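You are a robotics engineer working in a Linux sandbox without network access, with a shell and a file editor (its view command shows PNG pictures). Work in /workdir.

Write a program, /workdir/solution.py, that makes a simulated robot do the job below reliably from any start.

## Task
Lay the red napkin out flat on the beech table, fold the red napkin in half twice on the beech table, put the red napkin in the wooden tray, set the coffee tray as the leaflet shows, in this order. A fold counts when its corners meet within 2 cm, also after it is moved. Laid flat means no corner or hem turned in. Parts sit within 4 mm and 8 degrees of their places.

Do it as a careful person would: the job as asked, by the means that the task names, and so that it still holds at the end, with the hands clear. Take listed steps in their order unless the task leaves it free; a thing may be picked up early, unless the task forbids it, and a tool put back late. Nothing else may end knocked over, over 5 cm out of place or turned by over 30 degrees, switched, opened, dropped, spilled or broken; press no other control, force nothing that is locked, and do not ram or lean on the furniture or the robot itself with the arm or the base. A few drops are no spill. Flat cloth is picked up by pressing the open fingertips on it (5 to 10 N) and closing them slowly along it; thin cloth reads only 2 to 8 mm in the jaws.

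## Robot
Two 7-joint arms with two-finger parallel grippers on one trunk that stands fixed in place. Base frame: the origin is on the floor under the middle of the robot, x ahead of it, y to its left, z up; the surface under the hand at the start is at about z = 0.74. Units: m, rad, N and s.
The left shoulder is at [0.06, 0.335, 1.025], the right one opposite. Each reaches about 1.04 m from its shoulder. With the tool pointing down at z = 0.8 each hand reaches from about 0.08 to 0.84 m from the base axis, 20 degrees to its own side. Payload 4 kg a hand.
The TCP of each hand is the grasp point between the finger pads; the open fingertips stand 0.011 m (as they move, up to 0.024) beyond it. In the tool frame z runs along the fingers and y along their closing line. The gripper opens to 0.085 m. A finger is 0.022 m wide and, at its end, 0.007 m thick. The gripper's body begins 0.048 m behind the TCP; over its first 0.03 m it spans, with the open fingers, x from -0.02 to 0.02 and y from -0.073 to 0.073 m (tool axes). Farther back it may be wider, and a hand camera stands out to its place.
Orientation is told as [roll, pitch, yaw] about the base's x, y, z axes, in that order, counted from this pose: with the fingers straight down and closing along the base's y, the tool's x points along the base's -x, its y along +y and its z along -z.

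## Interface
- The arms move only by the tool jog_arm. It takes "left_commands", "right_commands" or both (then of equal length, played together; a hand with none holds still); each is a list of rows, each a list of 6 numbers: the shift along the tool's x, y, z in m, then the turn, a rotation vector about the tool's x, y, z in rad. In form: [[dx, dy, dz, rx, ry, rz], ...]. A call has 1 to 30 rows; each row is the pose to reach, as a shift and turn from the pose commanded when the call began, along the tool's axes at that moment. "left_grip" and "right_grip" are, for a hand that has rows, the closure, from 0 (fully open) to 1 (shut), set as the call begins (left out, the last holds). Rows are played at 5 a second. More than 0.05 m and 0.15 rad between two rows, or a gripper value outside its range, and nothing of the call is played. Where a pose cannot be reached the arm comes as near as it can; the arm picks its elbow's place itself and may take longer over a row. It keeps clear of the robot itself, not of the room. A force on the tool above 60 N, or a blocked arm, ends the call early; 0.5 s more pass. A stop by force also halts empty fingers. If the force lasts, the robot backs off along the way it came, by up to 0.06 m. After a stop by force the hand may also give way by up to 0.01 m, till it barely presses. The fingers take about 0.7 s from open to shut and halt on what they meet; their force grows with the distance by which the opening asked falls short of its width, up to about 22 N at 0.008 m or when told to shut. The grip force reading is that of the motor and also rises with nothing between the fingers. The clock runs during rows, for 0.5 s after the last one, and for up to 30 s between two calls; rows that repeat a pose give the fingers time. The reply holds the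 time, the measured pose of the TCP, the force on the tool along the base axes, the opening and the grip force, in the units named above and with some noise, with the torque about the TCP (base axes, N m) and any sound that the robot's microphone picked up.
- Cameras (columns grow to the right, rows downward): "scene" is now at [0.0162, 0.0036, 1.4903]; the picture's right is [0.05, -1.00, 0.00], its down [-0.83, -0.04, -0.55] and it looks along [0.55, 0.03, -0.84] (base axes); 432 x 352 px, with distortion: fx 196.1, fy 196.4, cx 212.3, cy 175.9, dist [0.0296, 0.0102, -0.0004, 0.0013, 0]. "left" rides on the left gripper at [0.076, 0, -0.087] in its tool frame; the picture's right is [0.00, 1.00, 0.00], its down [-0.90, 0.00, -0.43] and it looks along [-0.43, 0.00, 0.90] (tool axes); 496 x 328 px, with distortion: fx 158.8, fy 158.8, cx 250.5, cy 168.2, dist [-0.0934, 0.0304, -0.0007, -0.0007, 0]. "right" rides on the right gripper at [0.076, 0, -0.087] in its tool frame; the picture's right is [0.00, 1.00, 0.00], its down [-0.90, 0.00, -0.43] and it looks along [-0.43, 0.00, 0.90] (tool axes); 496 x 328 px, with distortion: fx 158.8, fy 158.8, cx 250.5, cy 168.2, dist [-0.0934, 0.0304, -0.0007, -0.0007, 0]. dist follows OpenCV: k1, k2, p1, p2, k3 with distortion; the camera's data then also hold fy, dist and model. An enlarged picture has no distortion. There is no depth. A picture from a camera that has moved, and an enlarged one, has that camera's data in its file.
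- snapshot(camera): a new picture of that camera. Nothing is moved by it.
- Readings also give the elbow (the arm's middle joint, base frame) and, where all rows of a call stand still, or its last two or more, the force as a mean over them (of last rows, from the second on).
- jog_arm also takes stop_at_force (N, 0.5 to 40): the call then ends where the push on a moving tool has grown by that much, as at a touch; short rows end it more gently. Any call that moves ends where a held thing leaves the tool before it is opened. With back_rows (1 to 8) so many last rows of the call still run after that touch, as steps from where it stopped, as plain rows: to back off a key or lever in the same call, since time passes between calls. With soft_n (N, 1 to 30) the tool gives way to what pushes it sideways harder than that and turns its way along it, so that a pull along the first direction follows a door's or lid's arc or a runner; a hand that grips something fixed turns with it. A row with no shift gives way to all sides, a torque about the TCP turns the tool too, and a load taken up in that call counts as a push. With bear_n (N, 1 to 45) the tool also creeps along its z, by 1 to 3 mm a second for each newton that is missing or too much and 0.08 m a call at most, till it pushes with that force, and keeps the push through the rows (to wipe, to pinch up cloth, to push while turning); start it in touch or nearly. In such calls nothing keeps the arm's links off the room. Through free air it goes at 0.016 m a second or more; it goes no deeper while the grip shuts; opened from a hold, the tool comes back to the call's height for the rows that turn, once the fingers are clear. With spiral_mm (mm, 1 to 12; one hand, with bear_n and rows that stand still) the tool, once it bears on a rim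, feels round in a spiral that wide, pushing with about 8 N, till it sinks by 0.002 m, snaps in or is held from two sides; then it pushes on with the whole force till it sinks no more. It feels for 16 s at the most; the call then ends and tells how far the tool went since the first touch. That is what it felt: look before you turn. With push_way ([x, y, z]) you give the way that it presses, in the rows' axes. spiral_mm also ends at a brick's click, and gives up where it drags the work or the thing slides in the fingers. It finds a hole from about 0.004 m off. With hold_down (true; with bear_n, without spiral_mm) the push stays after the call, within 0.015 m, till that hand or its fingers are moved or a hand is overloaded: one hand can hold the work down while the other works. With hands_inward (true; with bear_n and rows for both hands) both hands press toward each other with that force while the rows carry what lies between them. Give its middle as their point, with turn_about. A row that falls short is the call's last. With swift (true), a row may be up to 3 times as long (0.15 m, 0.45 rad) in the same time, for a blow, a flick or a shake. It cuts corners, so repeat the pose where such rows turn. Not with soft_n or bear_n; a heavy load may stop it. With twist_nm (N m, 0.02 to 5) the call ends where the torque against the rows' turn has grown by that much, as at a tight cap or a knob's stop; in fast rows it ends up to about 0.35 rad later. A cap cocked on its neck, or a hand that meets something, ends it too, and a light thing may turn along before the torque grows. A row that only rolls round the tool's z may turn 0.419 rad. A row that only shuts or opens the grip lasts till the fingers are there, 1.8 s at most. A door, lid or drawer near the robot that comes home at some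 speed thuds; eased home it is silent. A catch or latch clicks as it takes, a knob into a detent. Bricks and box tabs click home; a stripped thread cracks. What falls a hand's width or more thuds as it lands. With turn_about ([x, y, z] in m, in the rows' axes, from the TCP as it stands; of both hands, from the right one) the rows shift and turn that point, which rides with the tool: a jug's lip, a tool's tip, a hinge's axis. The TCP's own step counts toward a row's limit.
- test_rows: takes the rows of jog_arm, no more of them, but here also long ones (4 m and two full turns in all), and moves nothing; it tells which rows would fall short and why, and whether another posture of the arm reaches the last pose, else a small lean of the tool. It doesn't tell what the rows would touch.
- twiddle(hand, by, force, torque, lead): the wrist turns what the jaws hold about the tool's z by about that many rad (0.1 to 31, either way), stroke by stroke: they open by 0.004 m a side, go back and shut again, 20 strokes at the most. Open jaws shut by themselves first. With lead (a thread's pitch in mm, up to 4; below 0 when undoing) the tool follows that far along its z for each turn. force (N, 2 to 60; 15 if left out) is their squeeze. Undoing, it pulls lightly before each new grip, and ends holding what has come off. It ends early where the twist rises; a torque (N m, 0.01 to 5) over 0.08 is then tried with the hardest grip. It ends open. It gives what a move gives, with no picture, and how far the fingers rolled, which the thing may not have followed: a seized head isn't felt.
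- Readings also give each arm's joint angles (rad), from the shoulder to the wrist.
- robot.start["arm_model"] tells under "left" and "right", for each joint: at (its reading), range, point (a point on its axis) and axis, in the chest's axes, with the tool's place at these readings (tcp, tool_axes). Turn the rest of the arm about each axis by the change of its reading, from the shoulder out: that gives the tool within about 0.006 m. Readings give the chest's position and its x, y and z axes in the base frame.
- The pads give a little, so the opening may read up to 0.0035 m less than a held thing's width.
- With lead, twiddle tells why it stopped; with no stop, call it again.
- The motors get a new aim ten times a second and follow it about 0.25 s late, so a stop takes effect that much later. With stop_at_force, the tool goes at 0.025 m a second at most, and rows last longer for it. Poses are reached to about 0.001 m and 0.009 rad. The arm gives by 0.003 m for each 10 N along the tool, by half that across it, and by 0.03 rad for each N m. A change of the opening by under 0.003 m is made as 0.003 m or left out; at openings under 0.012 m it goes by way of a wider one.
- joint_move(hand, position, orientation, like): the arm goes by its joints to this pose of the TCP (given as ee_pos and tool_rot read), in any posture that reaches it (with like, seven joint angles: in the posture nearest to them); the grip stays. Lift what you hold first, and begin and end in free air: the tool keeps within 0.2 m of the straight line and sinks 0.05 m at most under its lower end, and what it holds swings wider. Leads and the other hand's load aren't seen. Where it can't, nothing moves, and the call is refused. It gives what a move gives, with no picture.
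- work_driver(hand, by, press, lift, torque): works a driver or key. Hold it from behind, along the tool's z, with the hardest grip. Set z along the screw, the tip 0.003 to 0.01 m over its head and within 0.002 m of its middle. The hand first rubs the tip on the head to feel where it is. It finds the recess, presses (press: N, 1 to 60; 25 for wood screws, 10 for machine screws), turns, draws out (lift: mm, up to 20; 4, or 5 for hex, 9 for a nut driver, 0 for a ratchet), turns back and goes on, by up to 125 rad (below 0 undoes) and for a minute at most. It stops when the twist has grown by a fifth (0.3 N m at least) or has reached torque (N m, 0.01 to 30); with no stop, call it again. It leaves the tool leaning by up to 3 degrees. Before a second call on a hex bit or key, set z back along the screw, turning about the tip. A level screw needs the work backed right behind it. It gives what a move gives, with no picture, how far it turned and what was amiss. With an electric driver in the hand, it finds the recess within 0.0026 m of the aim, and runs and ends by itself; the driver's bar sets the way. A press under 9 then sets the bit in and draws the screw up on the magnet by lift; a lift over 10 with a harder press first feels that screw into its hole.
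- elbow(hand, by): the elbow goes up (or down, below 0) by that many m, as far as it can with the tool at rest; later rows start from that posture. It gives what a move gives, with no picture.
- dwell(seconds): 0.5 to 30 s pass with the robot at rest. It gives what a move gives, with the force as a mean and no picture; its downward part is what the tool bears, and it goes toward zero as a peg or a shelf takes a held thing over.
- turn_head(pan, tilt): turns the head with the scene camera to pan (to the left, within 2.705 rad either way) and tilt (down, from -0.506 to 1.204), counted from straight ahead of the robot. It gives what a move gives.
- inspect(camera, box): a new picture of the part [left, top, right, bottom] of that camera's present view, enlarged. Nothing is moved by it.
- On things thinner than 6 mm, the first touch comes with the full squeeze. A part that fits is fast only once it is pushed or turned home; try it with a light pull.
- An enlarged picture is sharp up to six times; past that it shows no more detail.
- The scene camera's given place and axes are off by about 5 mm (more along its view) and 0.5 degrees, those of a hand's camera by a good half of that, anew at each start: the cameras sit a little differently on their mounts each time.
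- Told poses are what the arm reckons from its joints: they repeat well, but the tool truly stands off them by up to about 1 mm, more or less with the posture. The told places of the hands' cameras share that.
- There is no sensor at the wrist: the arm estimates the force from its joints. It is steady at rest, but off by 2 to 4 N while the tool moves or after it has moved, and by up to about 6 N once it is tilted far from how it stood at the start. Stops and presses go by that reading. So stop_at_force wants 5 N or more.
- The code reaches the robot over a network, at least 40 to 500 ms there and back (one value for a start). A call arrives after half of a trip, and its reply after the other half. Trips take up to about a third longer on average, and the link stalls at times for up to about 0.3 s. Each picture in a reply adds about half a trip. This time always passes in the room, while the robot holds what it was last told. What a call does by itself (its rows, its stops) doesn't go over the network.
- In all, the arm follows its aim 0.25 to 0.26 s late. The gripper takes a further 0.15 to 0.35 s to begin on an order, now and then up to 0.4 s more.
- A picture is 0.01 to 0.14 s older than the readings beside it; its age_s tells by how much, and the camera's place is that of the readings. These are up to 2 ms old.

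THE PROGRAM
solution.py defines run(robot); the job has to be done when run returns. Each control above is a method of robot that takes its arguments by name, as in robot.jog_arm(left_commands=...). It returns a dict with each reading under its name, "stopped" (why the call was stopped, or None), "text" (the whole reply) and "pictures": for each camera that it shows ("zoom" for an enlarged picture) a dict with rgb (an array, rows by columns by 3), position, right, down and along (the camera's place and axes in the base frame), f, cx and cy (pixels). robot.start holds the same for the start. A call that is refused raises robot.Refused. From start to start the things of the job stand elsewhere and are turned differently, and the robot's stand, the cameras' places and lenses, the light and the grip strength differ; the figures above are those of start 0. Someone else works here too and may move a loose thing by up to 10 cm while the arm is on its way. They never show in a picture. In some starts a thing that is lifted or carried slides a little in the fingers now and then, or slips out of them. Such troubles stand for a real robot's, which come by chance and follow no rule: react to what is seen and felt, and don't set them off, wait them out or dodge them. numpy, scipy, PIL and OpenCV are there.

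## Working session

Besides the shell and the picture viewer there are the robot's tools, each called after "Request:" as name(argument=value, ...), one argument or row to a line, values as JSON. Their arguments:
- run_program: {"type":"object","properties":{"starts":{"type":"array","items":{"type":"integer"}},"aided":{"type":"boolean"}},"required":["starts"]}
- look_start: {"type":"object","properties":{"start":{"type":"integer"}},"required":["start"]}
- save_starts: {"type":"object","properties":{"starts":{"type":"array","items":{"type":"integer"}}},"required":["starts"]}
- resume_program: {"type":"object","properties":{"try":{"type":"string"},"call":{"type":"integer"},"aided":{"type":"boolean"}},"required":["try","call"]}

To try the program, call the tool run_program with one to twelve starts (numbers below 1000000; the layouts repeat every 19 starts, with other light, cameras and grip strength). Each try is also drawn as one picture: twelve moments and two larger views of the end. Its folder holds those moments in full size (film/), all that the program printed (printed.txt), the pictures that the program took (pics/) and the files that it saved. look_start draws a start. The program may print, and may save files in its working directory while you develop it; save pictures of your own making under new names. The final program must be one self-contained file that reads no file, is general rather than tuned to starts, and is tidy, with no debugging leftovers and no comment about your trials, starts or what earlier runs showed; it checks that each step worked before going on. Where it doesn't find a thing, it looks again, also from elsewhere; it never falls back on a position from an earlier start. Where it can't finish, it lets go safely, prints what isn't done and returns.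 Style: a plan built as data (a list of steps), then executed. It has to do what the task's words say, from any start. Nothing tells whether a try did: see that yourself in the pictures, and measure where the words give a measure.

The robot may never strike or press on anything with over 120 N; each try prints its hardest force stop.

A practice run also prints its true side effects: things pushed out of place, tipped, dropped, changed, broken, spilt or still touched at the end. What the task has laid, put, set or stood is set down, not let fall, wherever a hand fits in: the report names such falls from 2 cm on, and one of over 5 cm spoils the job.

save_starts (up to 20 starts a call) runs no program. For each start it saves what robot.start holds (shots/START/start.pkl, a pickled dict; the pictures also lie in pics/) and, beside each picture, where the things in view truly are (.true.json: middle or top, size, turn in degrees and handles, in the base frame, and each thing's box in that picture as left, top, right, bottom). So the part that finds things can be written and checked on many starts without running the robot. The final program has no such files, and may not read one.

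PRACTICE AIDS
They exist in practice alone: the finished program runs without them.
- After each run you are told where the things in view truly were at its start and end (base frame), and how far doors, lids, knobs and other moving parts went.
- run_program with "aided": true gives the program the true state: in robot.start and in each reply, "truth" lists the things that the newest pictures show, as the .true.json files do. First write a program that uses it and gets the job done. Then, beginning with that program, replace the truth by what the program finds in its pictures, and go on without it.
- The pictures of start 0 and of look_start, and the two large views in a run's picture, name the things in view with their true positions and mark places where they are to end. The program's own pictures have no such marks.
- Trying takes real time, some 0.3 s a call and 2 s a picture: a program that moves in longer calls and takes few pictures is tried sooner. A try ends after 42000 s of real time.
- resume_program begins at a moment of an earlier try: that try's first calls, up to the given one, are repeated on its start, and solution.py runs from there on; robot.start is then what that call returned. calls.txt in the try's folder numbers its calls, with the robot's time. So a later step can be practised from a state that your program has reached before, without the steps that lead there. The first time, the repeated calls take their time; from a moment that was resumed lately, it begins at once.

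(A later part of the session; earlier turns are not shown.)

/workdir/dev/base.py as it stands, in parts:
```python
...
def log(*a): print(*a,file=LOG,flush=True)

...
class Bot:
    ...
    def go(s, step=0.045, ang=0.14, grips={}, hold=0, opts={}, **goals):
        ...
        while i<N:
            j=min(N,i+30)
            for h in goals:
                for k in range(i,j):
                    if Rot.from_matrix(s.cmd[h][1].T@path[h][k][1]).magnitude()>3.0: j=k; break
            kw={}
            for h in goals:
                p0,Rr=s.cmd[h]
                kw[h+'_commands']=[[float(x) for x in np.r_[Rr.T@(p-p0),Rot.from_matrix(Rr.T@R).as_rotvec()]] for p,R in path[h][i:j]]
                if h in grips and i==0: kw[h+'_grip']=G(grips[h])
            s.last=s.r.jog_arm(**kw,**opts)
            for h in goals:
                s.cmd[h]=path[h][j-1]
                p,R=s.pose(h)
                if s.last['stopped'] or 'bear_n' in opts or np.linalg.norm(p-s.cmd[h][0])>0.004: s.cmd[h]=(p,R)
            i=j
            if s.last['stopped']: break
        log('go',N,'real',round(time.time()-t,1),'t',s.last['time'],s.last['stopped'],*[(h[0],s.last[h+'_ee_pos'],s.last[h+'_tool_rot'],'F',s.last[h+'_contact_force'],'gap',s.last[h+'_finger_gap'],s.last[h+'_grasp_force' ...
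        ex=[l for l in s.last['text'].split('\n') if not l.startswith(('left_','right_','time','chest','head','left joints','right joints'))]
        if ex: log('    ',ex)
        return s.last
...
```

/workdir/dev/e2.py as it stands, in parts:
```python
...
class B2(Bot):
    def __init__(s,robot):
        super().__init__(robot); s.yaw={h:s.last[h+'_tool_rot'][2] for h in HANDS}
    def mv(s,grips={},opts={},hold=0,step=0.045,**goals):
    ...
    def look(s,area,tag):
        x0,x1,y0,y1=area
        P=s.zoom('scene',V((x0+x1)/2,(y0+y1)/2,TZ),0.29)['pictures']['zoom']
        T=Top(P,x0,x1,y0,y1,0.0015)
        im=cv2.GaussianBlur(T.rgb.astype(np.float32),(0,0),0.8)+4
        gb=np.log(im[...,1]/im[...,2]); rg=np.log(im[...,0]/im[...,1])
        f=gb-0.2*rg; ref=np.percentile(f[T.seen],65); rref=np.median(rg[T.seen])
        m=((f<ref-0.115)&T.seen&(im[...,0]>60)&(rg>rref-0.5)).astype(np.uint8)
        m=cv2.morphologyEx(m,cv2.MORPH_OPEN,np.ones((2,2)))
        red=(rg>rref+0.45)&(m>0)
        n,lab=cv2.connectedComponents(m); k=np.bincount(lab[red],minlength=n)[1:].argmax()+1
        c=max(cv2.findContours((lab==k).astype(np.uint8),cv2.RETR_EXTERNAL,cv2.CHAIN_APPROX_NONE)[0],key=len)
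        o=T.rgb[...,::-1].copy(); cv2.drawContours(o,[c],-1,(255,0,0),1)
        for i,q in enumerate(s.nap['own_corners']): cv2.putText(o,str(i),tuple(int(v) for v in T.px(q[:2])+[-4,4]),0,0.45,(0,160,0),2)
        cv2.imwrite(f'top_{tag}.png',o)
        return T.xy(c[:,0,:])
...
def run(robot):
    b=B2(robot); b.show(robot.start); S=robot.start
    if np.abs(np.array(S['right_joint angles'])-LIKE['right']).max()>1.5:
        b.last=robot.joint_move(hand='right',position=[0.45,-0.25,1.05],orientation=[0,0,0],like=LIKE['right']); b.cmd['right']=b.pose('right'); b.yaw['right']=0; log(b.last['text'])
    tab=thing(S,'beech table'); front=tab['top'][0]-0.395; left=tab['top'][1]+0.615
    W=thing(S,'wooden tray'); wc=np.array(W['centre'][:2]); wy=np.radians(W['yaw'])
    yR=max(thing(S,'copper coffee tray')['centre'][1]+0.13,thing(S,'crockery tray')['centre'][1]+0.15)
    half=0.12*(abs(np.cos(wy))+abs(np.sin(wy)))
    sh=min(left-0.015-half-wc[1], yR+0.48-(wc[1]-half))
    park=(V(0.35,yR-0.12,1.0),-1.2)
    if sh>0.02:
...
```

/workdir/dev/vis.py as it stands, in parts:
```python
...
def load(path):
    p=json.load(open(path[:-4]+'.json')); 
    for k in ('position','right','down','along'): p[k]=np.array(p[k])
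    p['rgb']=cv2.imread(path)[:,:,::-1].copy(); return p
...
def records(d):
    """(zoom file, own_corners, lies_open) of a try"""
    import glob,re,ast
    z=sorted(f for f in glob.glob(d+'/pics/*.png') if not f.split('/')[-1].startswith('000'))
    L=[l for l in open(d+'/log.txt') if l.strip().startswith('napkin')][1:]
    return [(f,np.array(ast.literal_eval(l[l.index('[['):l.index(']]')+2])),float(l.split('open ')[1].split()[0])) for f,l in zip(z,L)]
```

View /tmp/m0.png

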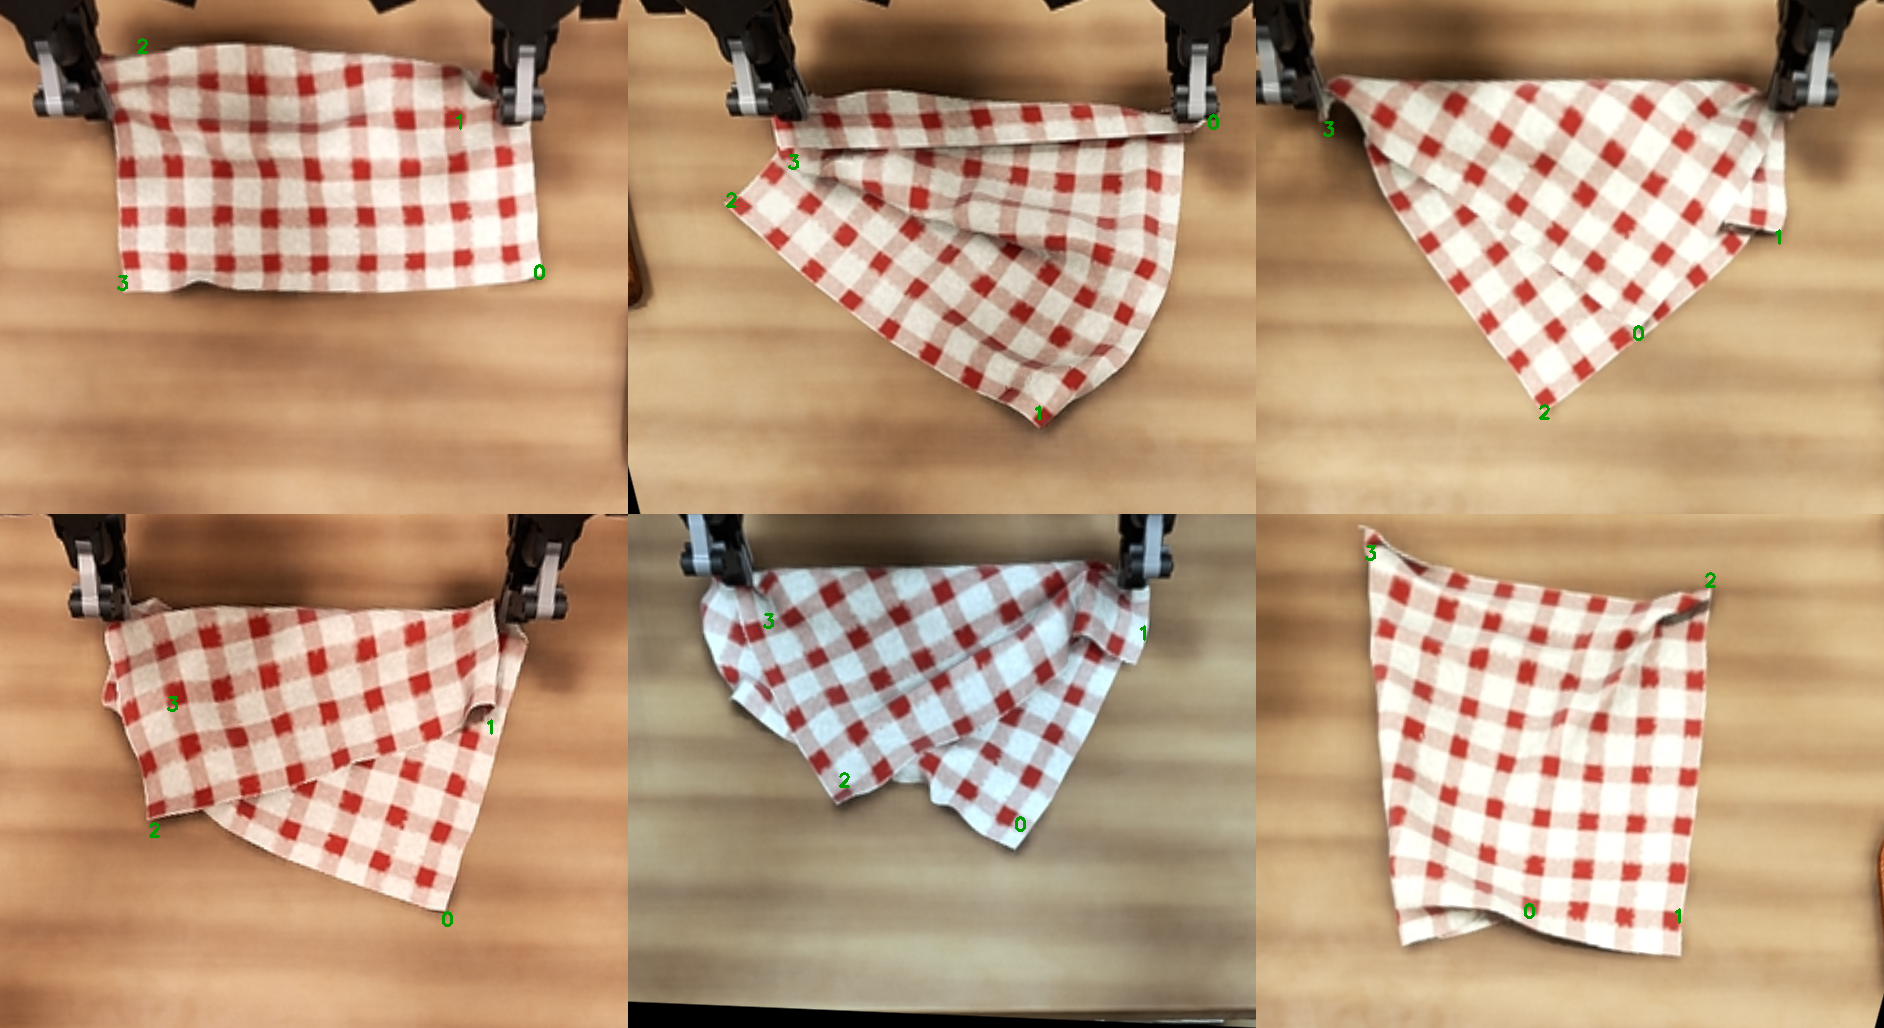

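```bash
cd /workdir; cat > dev/ik.py <<'E'
import numpy as np,pickle
from scipy.spatial.transform import Rotation as Rot
from scipy.optimize import least_squares
AM=pickle.load(open('/workdir/shots/0/start.pkl','rb'))['arm_model']
def fk(h,q):
    m=AM[h]; R=np.eye(3); t=np.zeros(3); pts=[]
    for i in range(7):
        p=np.array(m['point'][i]); pts.append(R@p+t+[0,0,1.0248])
        Ri=Rot.from_rotvec(np.array(m['axis'][i])*(q[i]-m['at'][i])).as_matrix()
        t=t+R@(p-Ri@p); R=R@Ri
    return R@m['tcp']+t+[0,0,1.0248], R@np.array(m['tool_axes']).T, pts
def ik(h,p,R,q0=None,free7=True):
    m=AM[h]; lo,hi=np.array(m['range']).T.copy()
    if free7: lo[6],hi[6]=-20,20
    q0=np.array(m['at'] if q0 is None else q0)
    def f(q):
        a,b,_=fk(h,q); return np.r_[a-p,0.3*Rot.from_matrix(b.T@R).as_rotvec(),0.001*(q-q0)[:6]]
    r=least_squares(f,q0,bounds=(lo,hi)); return r.x,np.linalg.norm(r.fun[:6])
if __name__=='__main__':
    R=np.diag([-1.,1,-1])
    for z in (0.765,0.95,1.05,1.10):
        print('z',z)
        for x in (0.16,0.22,0.35,0.55,0.65):
            print('  x',x,[ (lambda q,e:f'{y}: j6 {q[5]:.2f} j7 {q[6]:.2f}'+(' X' if e>0.002 else ''))(*ik('left',np.array([x,y,z]),R)) for y in (-0.25,-0.1,0.05,0.22,0.45)])
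E
python3 dev/ik.py | tr -d "'"; for s in 0 3 4 12 14; do grep "^go" runs/004_start$s/log.txt | sed -n '15,16p' | grep -o "'F', \[[^]]*\]" | tr -d "\n'"; echo; done
```

```text
z 0.765
  x 0.16 [-0.25: j6 1.07 j7 1.25, -0.1: j6 0.84 j7 0.97, 0.05: j6 0.76 j7 0.62, 0.22: j6 1.23 j7 0.70 X, 0.45: j6 1.23 j7 2.40 X]
  x 0.22 [-0.25: j6 1.09 j7 1.39, -0.1: j6 0.85 j7 1.16, 0.05: j6 0.71 j7 0.92, 0.22: j6 1.25 j7 0.89 X, 0.45: j6 1.25 j7 2.13 X]
  x 0.35 [-0.25: j6 1.18 j7 1.70, -0.1: j6 0.91 j7 1.56, 0.05: j6 0.71 j7 1.54, 0.22: j6 0.50 j7 1.75, 0.45: j6 0.33 j7 2.91]
  x 0.55 [-0.25: j6 1.60 j7 2.28 X, -0.1: j6 1.18 j7 2.12, 0.05: j6 0.96 j7 2.16, 0.22: j6 0.81 j7 2.40, 0.45: j6 0.77 j7 2.96]
  x 0.65 [-0.25: j6 1.50 j7 2.36 X, -0.1: j6 1.54 j7 2.46, 0.05: j6 1.17 j7 2.41, 0.22: j6 1.02 j7 2.60, 0.45: j6 1.00 j7 3.03]
z 0.95
  x 0.16 [-0.25: j6 1.43 j7 1.38, -0.1: j6 1.20 j7 1.29, 0.05: j6 0.99 j7 1.56, 0.22: j6 1.03 j7 2.67, 0.45: j6 0.99 j7 3.94]
  x 0.22 [-0.25: j6 1.46 j7 1.51, -0.1: j6 1.21 j7 1.44, 0.05: j6 1.01 j7 1.71, 0.22: j6 0.96 j7 2.72, 0.45: j6 0.95 j7 3.79]
  x 0.35 [-0.25: j6 1.57 j7 1.81, -0.1: j6 1.29 j7 1.75, 0.05: j6 1.10 j7 1.95, 0.22: j6 0.96 j7 2.61, 0.45: j6 0.95 j7 3.47]
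  x 0.55 [-0.25: j6 1.80 j7 2.27 X, -0.1: j6 1.57 j7 2.22, 0.05: j6 1.35 j7 2.30, 0.22: j6 1.22 j7 2.59, 0.45: j6 1.20 j7 3.13]
  x 0.65 [-0.25: j6 1.68 j7 2.36 X, -0.1: j6 1.85 j7 2.52 X, 0.05: j6 1.57 j7 2.51, 0.22: j6 1.41 j7 2.70, 0.45: j6 1.40 j7 3.12]
z 1.05
  x 0.16 [-0.25: j6 1.70 j7 1.47, -0.1: j6 1.45 j7 1.40, 0.05: j6 1.29 j7 1.91, 0.22: j6 1.43 j7 2.72, 0.45: j6 1.39 j7 3.87]
  x 0.22 [-0.25: j6 1.73 j7 1.60, -0.1: j6 1.47 j7 1.54, 0.05: j6 1.30 j7 1.96, 0.22: j6 1.36 j7 2.79, 0.45: j6 1.34 j7 3.77]
  x 0.35 [-0.25: j6 1.92 j7 1.96, -0.1: j6 1.55 j7 1.83, 0.05: j6 1.37 j7 2.07, 0.22: j6 1.29 j7 2.76, 0.45: j6 1.29 j7 3.53]
  x 0.55 [-0.25: j6 1.87 j7 2.27 X, -0.1: j6 1.96 j7 2.37, 0.05: j6 1.62 j7 2.36, 0.22: j6 1.49 j7 2.65, 0.45: j6 1.47 j7 3.18]
  x 0.65 [-0.25: j6 1.74 j7 2.36 X, -0.1: j6 1.93 j7 2.51 X, 0.05: j6 1.98 j7 2.66, 0.22: j6 1.70 j7 2.76, 0.45: j6 1.70 j7 3.17]
z 1.1
  x 0.16 [-0.25: j6 1.86 j7 1.54, -0.1: j6 1.59 j7 1.44, 0.05: j6 1.46 j7 1.96, 0.22: j6 1.60 j7 2.72, 0.45: j6 1.56 j7 3.85]
  x 0.22 [-0.25: j6 1.90 j7 1.68, -0.1: j6 1.61 j7 1.58, 0.05: j6 1.46 j7 2.02, 0.22: j6 1.53 j7 2.80, 0.45: j6 1.51 j7 3.76]
  x 0.35 [-0.25: j6 2.04 j7 2.03 X, -0.1: j6 1.69 j7 1.86, 0.05: j6 1.52 j7 2.11, 0.22: j6 1.46 j7 2.78, 0.45: j6 1.46 j7 3.54]
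  x 0.55 [-0.25: j6 1.90 j7 2.27 X, -0.1: j6 2.04 j7 2.41 X, 0.05: j6 1.78 j7 2.40, 0.22: j6 1.64 j7 2.68, 0.45: j6 1.63 j7 3.19]
  x 0.65 [-0.25: j6 1.76 j7 2.36 X, -0.1: j6 1.95 j7 2.51 X, 0.05: j6 2.04 j7 2.69 X, 0.22: j6 1.89 j7 2.81, 0.45: j6 1.89 j7 3.21]
F, [-0.4, -0.2, 5.9]F, [1.8, 0.1, 0.7]F, [0.9, 0.0, 0.0]
F, [-0.9, -0.7, 6.7]F, [0.9, 0.1, 1.4]F, [-0.7, 2.2, 0.1]
F, [-0.9, -0.8, 6.7]F, [0.3, -0.1, 0.6]F, [-3.1, 2.3, -2.2]
F, [1.3, -1.8, 7.2]F, [0.3, 0.2, 0.4]F, [0.6, -0.3, -0.7]
F, [1.3, 0.3, 5.3]F, [-2.1, 0.8, -0.6]F, [0.6, 0.3, -1.6]
```

```bash
cd /workdir; mkdir -p src; cat > src/10_core.py <<'E'
"""Flatten, fold and put away the napkin, then set the coffee tray as its leaflet shows."""
import cv2
import numpy as np
from scipy import ndimage
from scipy.optimize import least_squares
from scipy.spatial.transform import Rotation

HANDS = ("left", "right")
SIDE = {"left": 1.0, "right": -1.0}
TABLE_Z = 0.74
FULL_GAP = 0.085
WRIST_BACK = 0.31        # from the TCP to the wrist's bend
WRIST_NEAREST = 0.262    # the elbow folds no further than this wrist-to-shoulder distance
POSTURE = {"left": [-0.04, 0.6, -0.75, 1.34, 0.4, 1.36, 2.44],
           "right": [-0.34, 0.58, -1.0, 1.48, 0.49, 1.35, 2.44]}
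FINGERS_DOWN = np.diag([-1.0, 1.0, -1.0])


class StepFailed(Exception):
    """A step that could not be brought off."""


# ---------------------------------------------------------------- geometry

def unit(angle):
    return np.array([np.cos(angle), np.sin(angle)])


def heading(v):
    return float(np.arctan2(v[1], v[0]))


def length(v):
    return np.linalg.norm(v, axis=-1)


def direction(v):
    return np.asarray(v, float) / length(v)


def turned(v, angle):
    c, s = np.cos(angle), np.sin(angle)
    return np.asarray(v, float) @ np.array([[c, s], [-s, c]])


def wrap(angle, period=2 * np.pi):
    return (angle + period / 2) % period - period / 2


def at_height(xy, z):
    xy = np.asarray(xy, float)
    return np.concatenate([xy, np.broadcast_to(z, xy.shape[:-1])[..., None]], axis=-1)


def pose(xy, z, yaw, pitch=0.0, roll=0.0):
    """A tool pose. The yaw is not wrapped: it also tells which way the wrist is wound."""
    return np.array([xy[0], xy[1], z, roll, pitch, yaw], float)


def axes_of(tool):
    return Rotation.from_euler("xyz", tool[3:]).as_matrix() @ FINGERS_DOWN


def shifted(tool, dz=0.0, xy=(0.0, 0.0)):
    return tool + np.array([xy[0], xy[1], dz, 0, 0, 0])


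def fingertip(gap):
    """How far the fingertips stand beyond the TCP at this opening."""
    return float(np.interp(gap, [0, 0.03, 0.05, 0.07, FULL_GAP], [0.0245, 0.0235, 0.0215, 0.0165, 0.011]))


def wrist_reach(hand, tool):
    """Distance from the shoulder to the wrist."""
    wrist = tool[:3] - WRIST_BACK * axes_of(tool)[:, 2]
    return float(length(wrist - [0.06, 0.335 * SIDE[hand], 1.025]))


def yaw_allowed(hand, xy, yaw):
    """Whether the last joint stays clear of its ends with the tool at this place and yaw."""
    bearing = np.arctan2(SIDE[hand] * xy[1] - 0.335, xy[0] - 0.06)
    return 0.3 < SIDE[hand] * yaw - max(1.1 * bearing, -0.9) < 5.2


def leaned_into_reach(hand, tool):
    """The pose, pitched about the jaws' closing line as little as the arm's reach asks for."""
    def fault(candidate):
        reach = wrist_reach(hand, candidate)
        return max(WRIST_NEAREST - reach, reach - 0.70, 0.0)
    options = [tool + np.array([0, 0, 0, 0, lean, 0]) for lean in sorted(np.linspace(-0.3, 0.3, 21), key=abs)]
    return min(options, key=fault)


# ---------------------------------------------------------------- pictures

class Picture:
    """A camera picture and its projection."""

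    def __init__(self, data):
        self.rgb = data["rgb"]
        self.position = np.array(data["position"], float)
        self.axes = np.array([data["right"], data["down"], data["along"]], float)
        self.focal = np.array([data["f"], data.get("fy", data["f"])], float)
        self.centre = np.array([data["cx"], data["cy"]], float)
        self.dist = data.get("dist")

    def project(self, points):
        local = (np.asarray(points, float) - self.position) @ self.axes.T
        depth = np.maximum(local[..., 2], 1e-3)
        x, y = local[..., 0] / depth, local[..., 1] / depth
        if self.dist is not None:
            k1, k2, p1, p2, k3 = self.dist
            r = x * x + y * y
            gain = 1 + r * (k1 + r * (k2 + r * k3))
            x, y = (x * gain + 2 * p1 * x * y + p2 * (r + 2 * x * x),
                    y * gain + p1 * (r + 2 * y * y) + 2 * p2 * x * y)
        return np.stack([x, y], axis=-1) * self.focal + self.centre

    def holds(self, pixels):
        rows, columns = self.rgb.shape[:2]
        return np.all((pixels >= 0) & (pixels <= [columns - 1, rows - 1]), axis=-1)


def sample(image, pixels):
    """The image, interpolated at an array of (column, row) places."""
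    flat = np.asarray(pixels, np.float32).reshape(-1, 2)
    grid = np.concatenate([flat, np.zeros((-len(flat) % 1024, 2), np.float32)]).reshape(-1, 1024, 2)
    values = cv2.remap(image, grid, None, cv2.INTER_LINEAR, borderMode=cv2.BORDER_REPLICATE)
    return values.reshape(-1, *image.shape[2:])[:len(flat)].reshape(np.shape(pixels)[:-1] + image.shape[2:])


class TopView:
    """A picture redrawn as a map of a level plane: x runs up it and y to its left."""

    def __init__(self, picture, low, high, step=0.001, z=TABLE_Z + 0.002):
        self.high, self.step = np.array(high, float), step
        rows, columns = np.round((self.high - low) / step).astype(int)
        self.xy = self.place(np.stack(np.meshgrid(np.arange(columns), np.arange(rows)), axis=-1))
        pixels = picture.project(at_height(self.xy, z))
        self.seen = picture.holds(pixels)
        self.rgb = cv2.GaussianBlur(sample(picture.rgb, pixels).astype(np.float32), (0, 0), 0.7) + 4
        self.red = np.log(self.rgb[..., 0] / self.rgb[..., 1])
        self.yellow = np.log(self.rgb[..., 1] / self.rgb[..., 2])

    def place(self, pixels):
        return self.high - np.asarray(pixels, float)[..., ::-1] * self.step

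    def pixel(self, xy):
        return ((self.high - xy) / self.step)[..., ::-1]

    def at(self, image, xy):
        return sample(image.astype(np.float32), self.pixel(xy))


def correlation(a, b):
    a, b = np.ravel(a) - np.mean(a), np.ravel(b) - np.mean(b)
    return float(a @ b / (length(a) * length(b) + 1e-9))


# ---------------------------------------------------------------- the robot

class Rig:
    """The arms and cameras, worked by absolute poses in the base frame."""

    def __init__(self, robot):
        self.robot = robot
        self.reply = robot.start
        self.aim = {hand: pose((0, 0), 0, 0) for hand in HANDS}
        self.resync()
        self.lens = {name: Picture(data) for name, data in robot.start["pictures"].items()}
        self.mount = {name: np.zeros(6) for name in self.lens}

    def resync(self):
        for hand in HANDS:
            angles = self.reply[hand + "_joint angles"]
            bearing = np.arctan2(SIDE[hand] * self.reply[hand + "_ee_pos"][1] - 0.335,
                                 self.reply[hand + "_ee_pos"][0] - 0.06)
            self.aim[hand][5] = SIDE[hand] * (2.9 + 1.1 * bearing - angles[6])
            self.aim[hand] = self.measured(hand)

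    def measured(self, hand):
        tool = np.array(list(self.reply[hand + "_ee_pos"]) + list(self.reply[hand + "_tool_rot"]), float)
        tool[5] = self.aim[hand][5] + wrap(tool[5] - self.aim[hand][5])
        return tool

    def gap(self, hand):
        return self.reply[hand + "_finger_gap"]

    def force(self, hand):
        return np.array(self.reply[hand + "_contact_force"])

    def move(self, paths, gaps=None, speed=0.22, spin=0.7, rest=0, **options):
        """Lead each hand through its waypoints, in step with the other. Tells whether all rows ran."""
        paths = {hand: np.atleast_2d(path) for hand, path in paths.items()}
        rows = {hand: [self.aim[hand]] for hand in paths}
        for leg in range(len(next(iter(paths.values())))):
            steps = {hand: paths[hand][leg] - rows[hand][-1] for hand in paths}
            seconds = max(max(length(d[:3]) / speed, length(d[3:]) / spin) for d in steps.values())
            count = max(1, int(np.ceil(5 * seconds - 1e-6)))
            for hand in paths:
                rows[hand] += [rows[hand][-1] + steps[hand] * (i + 1) / count for i in range(count)]
        rows = {hand: np.array(r[1:] + r[-1:] * rest) for hand, r in rows.items()}
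        if speed > 0.24 or spin > 0.72:
            options["swift"] = True
        while len(next(iter(rows.values()))):
            count = min(self._rows_that_fit(hand, r) for hand, r in rows.items())
            if not self._play({hand: r[:count] for hand, r in rows.items()}, gaps or {}, options):
                return False
            rows, gaps = {hand: r[count:] for hand, r in rows.items()}, None
        return True

    def _rows_that_fit(self, hand, rows):
        too_far = np.flatnonzero(length(rows[:30, 3:] - self.aim[hand][3:]) > 3.0)
        return too_far[0] if len(too_far) else min(30, len(rows))

    def _play(self, rows, gaps, options):
        call = dict(options)
        for hand, tools in rows.items():
            origin, frame = self.aim[hand][:3], axes_of(self.aim[hand])
            call[hand + "_commands"] = [
                [*map(float, (tool[:3] - origin) @ frame),
                 *map(float, Rotation.from_matrix(frame.T @ axes_of(tool)).as_rotvec())] for tool in tools]
            if hand in gaps:
                call[hand + "_grip"] = float(np.clip(1 - gaps[hand] / FULL_GAP, 0, 1))
        self.reply = self.robot.jog_arm(**call)
        cut_short = bool(self.reply["stopped"]) or "out of reach" in self.reply["text"]
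        for hand, tools in rows.items():
            self.aim[hand] = tools[-1].copy()
            off = self.measured(hand) - self.aim[hand]
            if cut_short or "bear_n" in options or length(off[:3]) > 0.004 or length(off[3:]) > 0.03:
                self.aim[hand] = self.measured(hand)
        return not cut_short

    def dash(self, paths, gaps=None):
        """A quick move of empty hands through free air."""
        return self.move(paths, gaps, speed=0.5, spin=2.0, rest=1)

    def stay(self, hands, gap=None, rows=1, **options):
        """Stand still, to work the fingers or to press."""
        gaps = None if gap is None else dict.fromkeys(hands, gap)
        return self.move({hand: self.aim[hand] for hand in hands}, gaps, rest=rows - 1, **options)

    def repose(self, hand, tool):
        """Go by the joints into the arm's usual posture."""
        self.reply = self.robot.joint_move(hand=hand, position=[float(v) for v in tool[:3]],
                                           orientation=[float(wrap(v)) for v in tool[3:]], like=POSTURE[hand])
        self.resync()

    def snapshot(self, camera):
        self.lens[camera] = Picture(self.robot.snapshot(camera=camera)["pictures"][camera])
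        return self.lens[camera]

    def enlarge(self, camera, points):
        """An enlarged picture that holds these points."""
        lens = self.lens[camera]
        pixels = lens.project(points)
        size = np.array(lens.rgb.shape[1::-1])
        low = np.clip(np.floor(pixels.min(axis=0)) - 2, 0, size - 20)
        high = np.clip(np.ceil(pixels.max(axis=0)) + 2, low + 20, size)
        reply = self.robot.inspect(camera=camera, box=[int(v) for v in (*low, *high)])
        return Picture(reply["pictures"]["zoom"])
E
cat > src/30_clothvis.py <<'E'


# ---------------------------------------------------------------- seeing the napkin

NAPKIN = 0.30
CHECK_PERIOD = 0.03425
STRIPE_WIDTH = 0.0145
FIRST_STRIPE = (0.006, 0.020)   # from a hem to the middle of its first red stripe: two hems of each kind


def stripes(distance, first):
    off = np.abs(wrap(distance - first, CHECK_PERIOD))
    return np.clip((STRIPE_WIDTH / 2 - off) / 0.004 + 0.5, 0, 1)


def gingham(across, along):
    """Redness of the check pattern where these two stripe profiles cross."""
    return (0.17 * np.add.outer(across, along) + 0.34 * np.outer(across, along)).astype(np.float32)


class Corner:
    """A true corner of the napkin, lying open on the table."""

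    def __init__(self, xy, inward, kinds, score, index):
        self.xy, self.inward, self.score, self.index = xy, inward, score, index
        self.parity = sum(kinds) % 2    # neighbouring corners differ in this


class Cloth:
    """The napkin's outline in a top view, with the hems and corners that its pattern confirms."""

    def __init__(self, view, allowed):
        self.view = view
        usable = view.seen & allowed
        tint = view.yellow - 0.2 * view.red
        wood = (tint > np.percentile(tint[usable], 90) - 0.13) & usable
        wood_tint, wood_red = np.median(tint[wood]), np.median(view.red[wood])
        bright = view.rgb[..., 0] > 0.3 * np.median(view.rgb[..., 0][wood])
        checks = (view.red > wood_red + 0.45) & (tint < wood_tint - 0.1) & bright & usable
        mask = (tint < wood_tint - 0.125) & (view.red > wood_red - 0.55) & bright & usable
        mask = ndimage.binary_opening(mask | checks, np.ones((3, 3)))
        labels, count = ndimage.label(mask)
        votes = np.bincount(labels[checks], minlength=count + 1)
        votes[0] = 0
        self.found = votes.max() * view.step ** 2 > 1.5e-4
        if not self.found:
            return
        self.mask = ndimage.binary_fill_holes(labels == votes.argmax())
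        self.area = self.mask.sum() * view.step ** 2
        self.middle = view.xy[self.mask].mean(axis=0)
        self.redness = (1 - np.exp(-view.red)).astype(np.float32)
        self._trace_outline(usable)
        self.hem = self._hem_scores() > 0.72
        self.corners = self._find_corners()

    def _trace_outline(self, usable):
        """Outline points 1 mm apart, counterclockwise, with their inward normals."""
        contours = cv2.findContours(self.mask.astype(np.uint8), cv2.RETR_EXTERNAL, cv2.CHAIN_APPROX_NONE)[0]
        points = self.view.place(max(contours, key=len)[:, 0])
        points = ndimage.gaussian_filter1d(points, 1.0, axis=0, mode="wrap")
        if cv2.contourArea(points.astype(np.float32), True) < 0:
            points = points[::-1]
        points = np.vstack([points, points[:1]])
        run = np.concatenate([[0], np.cumsum(length(np.diff(points, axis=0)))])
        even = np.arange(0, run[-1], 0.001)
        self.outline = np.stack([np.interp(even, run, points[:, k]) for k in (0, 1)], axis=1)
        tangent = ndimage.gaussian_filter1d(self.outline, 6, axis=0, order=1, mode="wrap")
        self.normal = turned(tangent / length(tangent)[:, None], np.pi / 2)
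        self.cut = self.view.at(ndimage.binary_erosion(usable, iterations=3), self.outline) < 0.5

    def _hem_scores(self):
        """For each outline point, how well the pattern beside it fits a hem rather than a fold."""
        depth, along = np.arange(2, 31) * 0.001, np.arange(-18, 19) * 0.001
        strip = self.view.at(self.redness, self.outline[:, None] + self.normal[:, None] * depth[:, None])
        strip = np.pad(strip, ((18, 18), (0, 0)), mode="wrap")
        scores = [cv2.matchTemplate(strip, gingham(stripes(along, phase), stripes(depth, first)),
                                    cv2.TM_CCOEFF_NORMED)[:, 0]
                  for first in FIRST_STRIPE for phase in np.arange(16) * CHECK_PERIOD / 16]
        return np.where(self.cut, 0, np.max(scores, axis=0))

    def _find_corners(self):
        outline, count = self.outline, len(self.outline)
        ahead, behind = np.roll(outline, -15, axis=0) - outline, np.roll(outline, 15, axis=0) - outline
        angle = (np.arctan2(behind[:, 1], behind[:, 0]) - np.arctan2(ahead[:, 1], ahead[:, 0])) % (2 * np.pi)
        sharpest = (angle == ndimage.minimum_filter1d(angle, 21, mode="wrap")) & (angle < 2.2) & ~self.cut
        depth = np.arange(2, 36) * 0.001
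        corners = []
        for index in np.flatnonzero(sharpest):
            legs = []
            for sense in (1, -1):
                points = outline[(index + sense * np.arange(4, 28)) % count]
                axis = np.linalg.svd(points - points.mean(axis=0), full_matrices=False)[2][0]
                legs.append((points.mean(axis=0), axis * np.sign(axis @ (points[-1] - points[0]))))
            (a, u), (b, v) = legs
            if abs(u @ v) > 0.55:
                continue
            xy = a + u * np.linalg.solve(np.column_stack([u, -v]), b - a)[0]
            if length(xy - outline[index]) > 0.006:
                continue
            patch = self.view.at(self.redness, xy + depth[:, None, None] * u + depth[None, :, None] * v)
            score, kinds = max(
                (correlation(patch, gingham(stripes(depth, FIRST_STRIPE[i]), stripes(depth, FIRST_STRIPE[j]))), (i, j))
                for i in (0, 1) for j in (0, 1))
            if score > 0.72:
                corners.append(Corner(xy, direction(u + v), kinds, score, index))
        return corners

    def hem_runs(self):
        """Stretches of the outline that are one hem, as (first index, number of points)."""
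        count = len(self.outline)
        hem = ndimage.minimum_filter1d(ndimage.maximum_filter1d(self.hem, 25, mode="wrap"), 25, mode="wrap")
        for corner in self.corners:
            hem[(corner.index + np.arange(-30, 31)) % count] = True
        bend = np.sum(np.roll(self.normal, 9, axis=0) * np.roll(self.normal, -9, axis=0), axis=1)
        for corner in self.corners:
            bend[(corner.index + np.arange(-22, 23)) % count] = 1
        hem &= bend > 0.8
        hem[[corner.index for corner in self.corners]] = False
        starts = np.flatnonzero(hem & ~np.roll(hem, 1))
        return [(int(first), int(np.argmin(np.roll(hem, -first)))) for first in starts]
E
cat > dev/t.py <<'E'
import sys,json,glob,pickle,os,importlib.util,time
import numpy as np,cv2
def build(*parts):
    ns={}
    exec(compile(''.join(open(f).read() for f in sorted(glob.glob('/workdir/src/*.py'))),'sol','exec'),ns); return ns
globals().update(build())
def loadpic(path):
    p=json.load(open(path[:-4]+'.json')); p['rgb']=cv2.imread(path)[:,:,::-1].copy(); return Picture(p)
def grid(ims,cols,out='/tmp/m0.png',scale=1):
    H=max(i.shape[0] for i in ims);W=max(i.shape[1] for i in ims); rows=(len(ims)+cols-1)//cols
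    M=np.zeros((rows*H,cols*W,3),np.uint8)
    for k,i in enumerate(ims):
        r,c=divmod(k,cols); M[r*H:r*H+i.shape[0],c*W:c*W+i.shape[1]]=i
    if scale!=1: M=cv2.resize(M,None,fx=scale,fy=scale,interpolation=cv2.INTER_AREA)
    cv2.imwrite(out,M)
exec(open('/workdir/dev/draw.py').read())
E
cat > dev/draw.py <<'E'
def ip(p): return tuple(int(round(float(v))) for v in p)
def draw_cloth(c,truth=None,label=''):
    v=c.view; o=np.clip(v.rgb[...,::-1]-4,0,255).astype(np.uint8).copy()
    if c.found:
        px=v.pixel(c.outline); n=len(px)
        cv2.polylines(o,[px.round().astype(np.int32)],True,(60,60,60),1)
        for a,m in c.hem_runs():
            if m>25: cv2.polylines(o,[(px-v.pixel(c.outline+c.normal*0.003)+px)[(a+np.arange(m))%n].round().astype(np.int32)],False,(255,80,0),2)
        for k in c.corners:
            cv2.circle(o,ip(v.pixel(k.xy)),9,(255,0,255) if k.parity else (0,255,255),2); cv2.putText(o,'%d'%(100*k.score),ip(v.pixel(k.xy-k.inward*0.025)+[-8,4]),0,0.45,(0,0,0),1)
    if truth is not None:
        for i,q in enumerate(truth): cv2.putText(o,str(i),ip(v.pixel(np.array(q[:2]))+[-5,5]),0,0.55,(0,150,0),2)
    cv2.putText(o,label,(2,14),0,0.55,(0,0,0),2)
    return o
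E
cat > /tmp/a.py <<'E'
import sys; sys.path.insert(0,'dev')
from t import *
from vis import records
ims=[]
for s in (0,3,4,5,7,9,10,12,14):
    R=records(f'runs/004_start{s}'); ar=eval(open(f'runs/004_start{s}/log.txt').read().split('area ')[1].split('\n')[0])
    for k in (0,3,6,len(R)-1):
        f,c,op=R[k]; t=time.time()
        v=TopView(loadpic(f),(ar[0],ar[2]),(ar[0]+0.39,ar[2]+0.45)); C=Cloth(v,True)
        ims.append(draw_cloth(C,c,f'{s}:{k}'))
print(time.time()-t)
grid(ims,6,scale=0.72)
E
python3 /tmp/a.py
```

```text
0.04956412315368652
```

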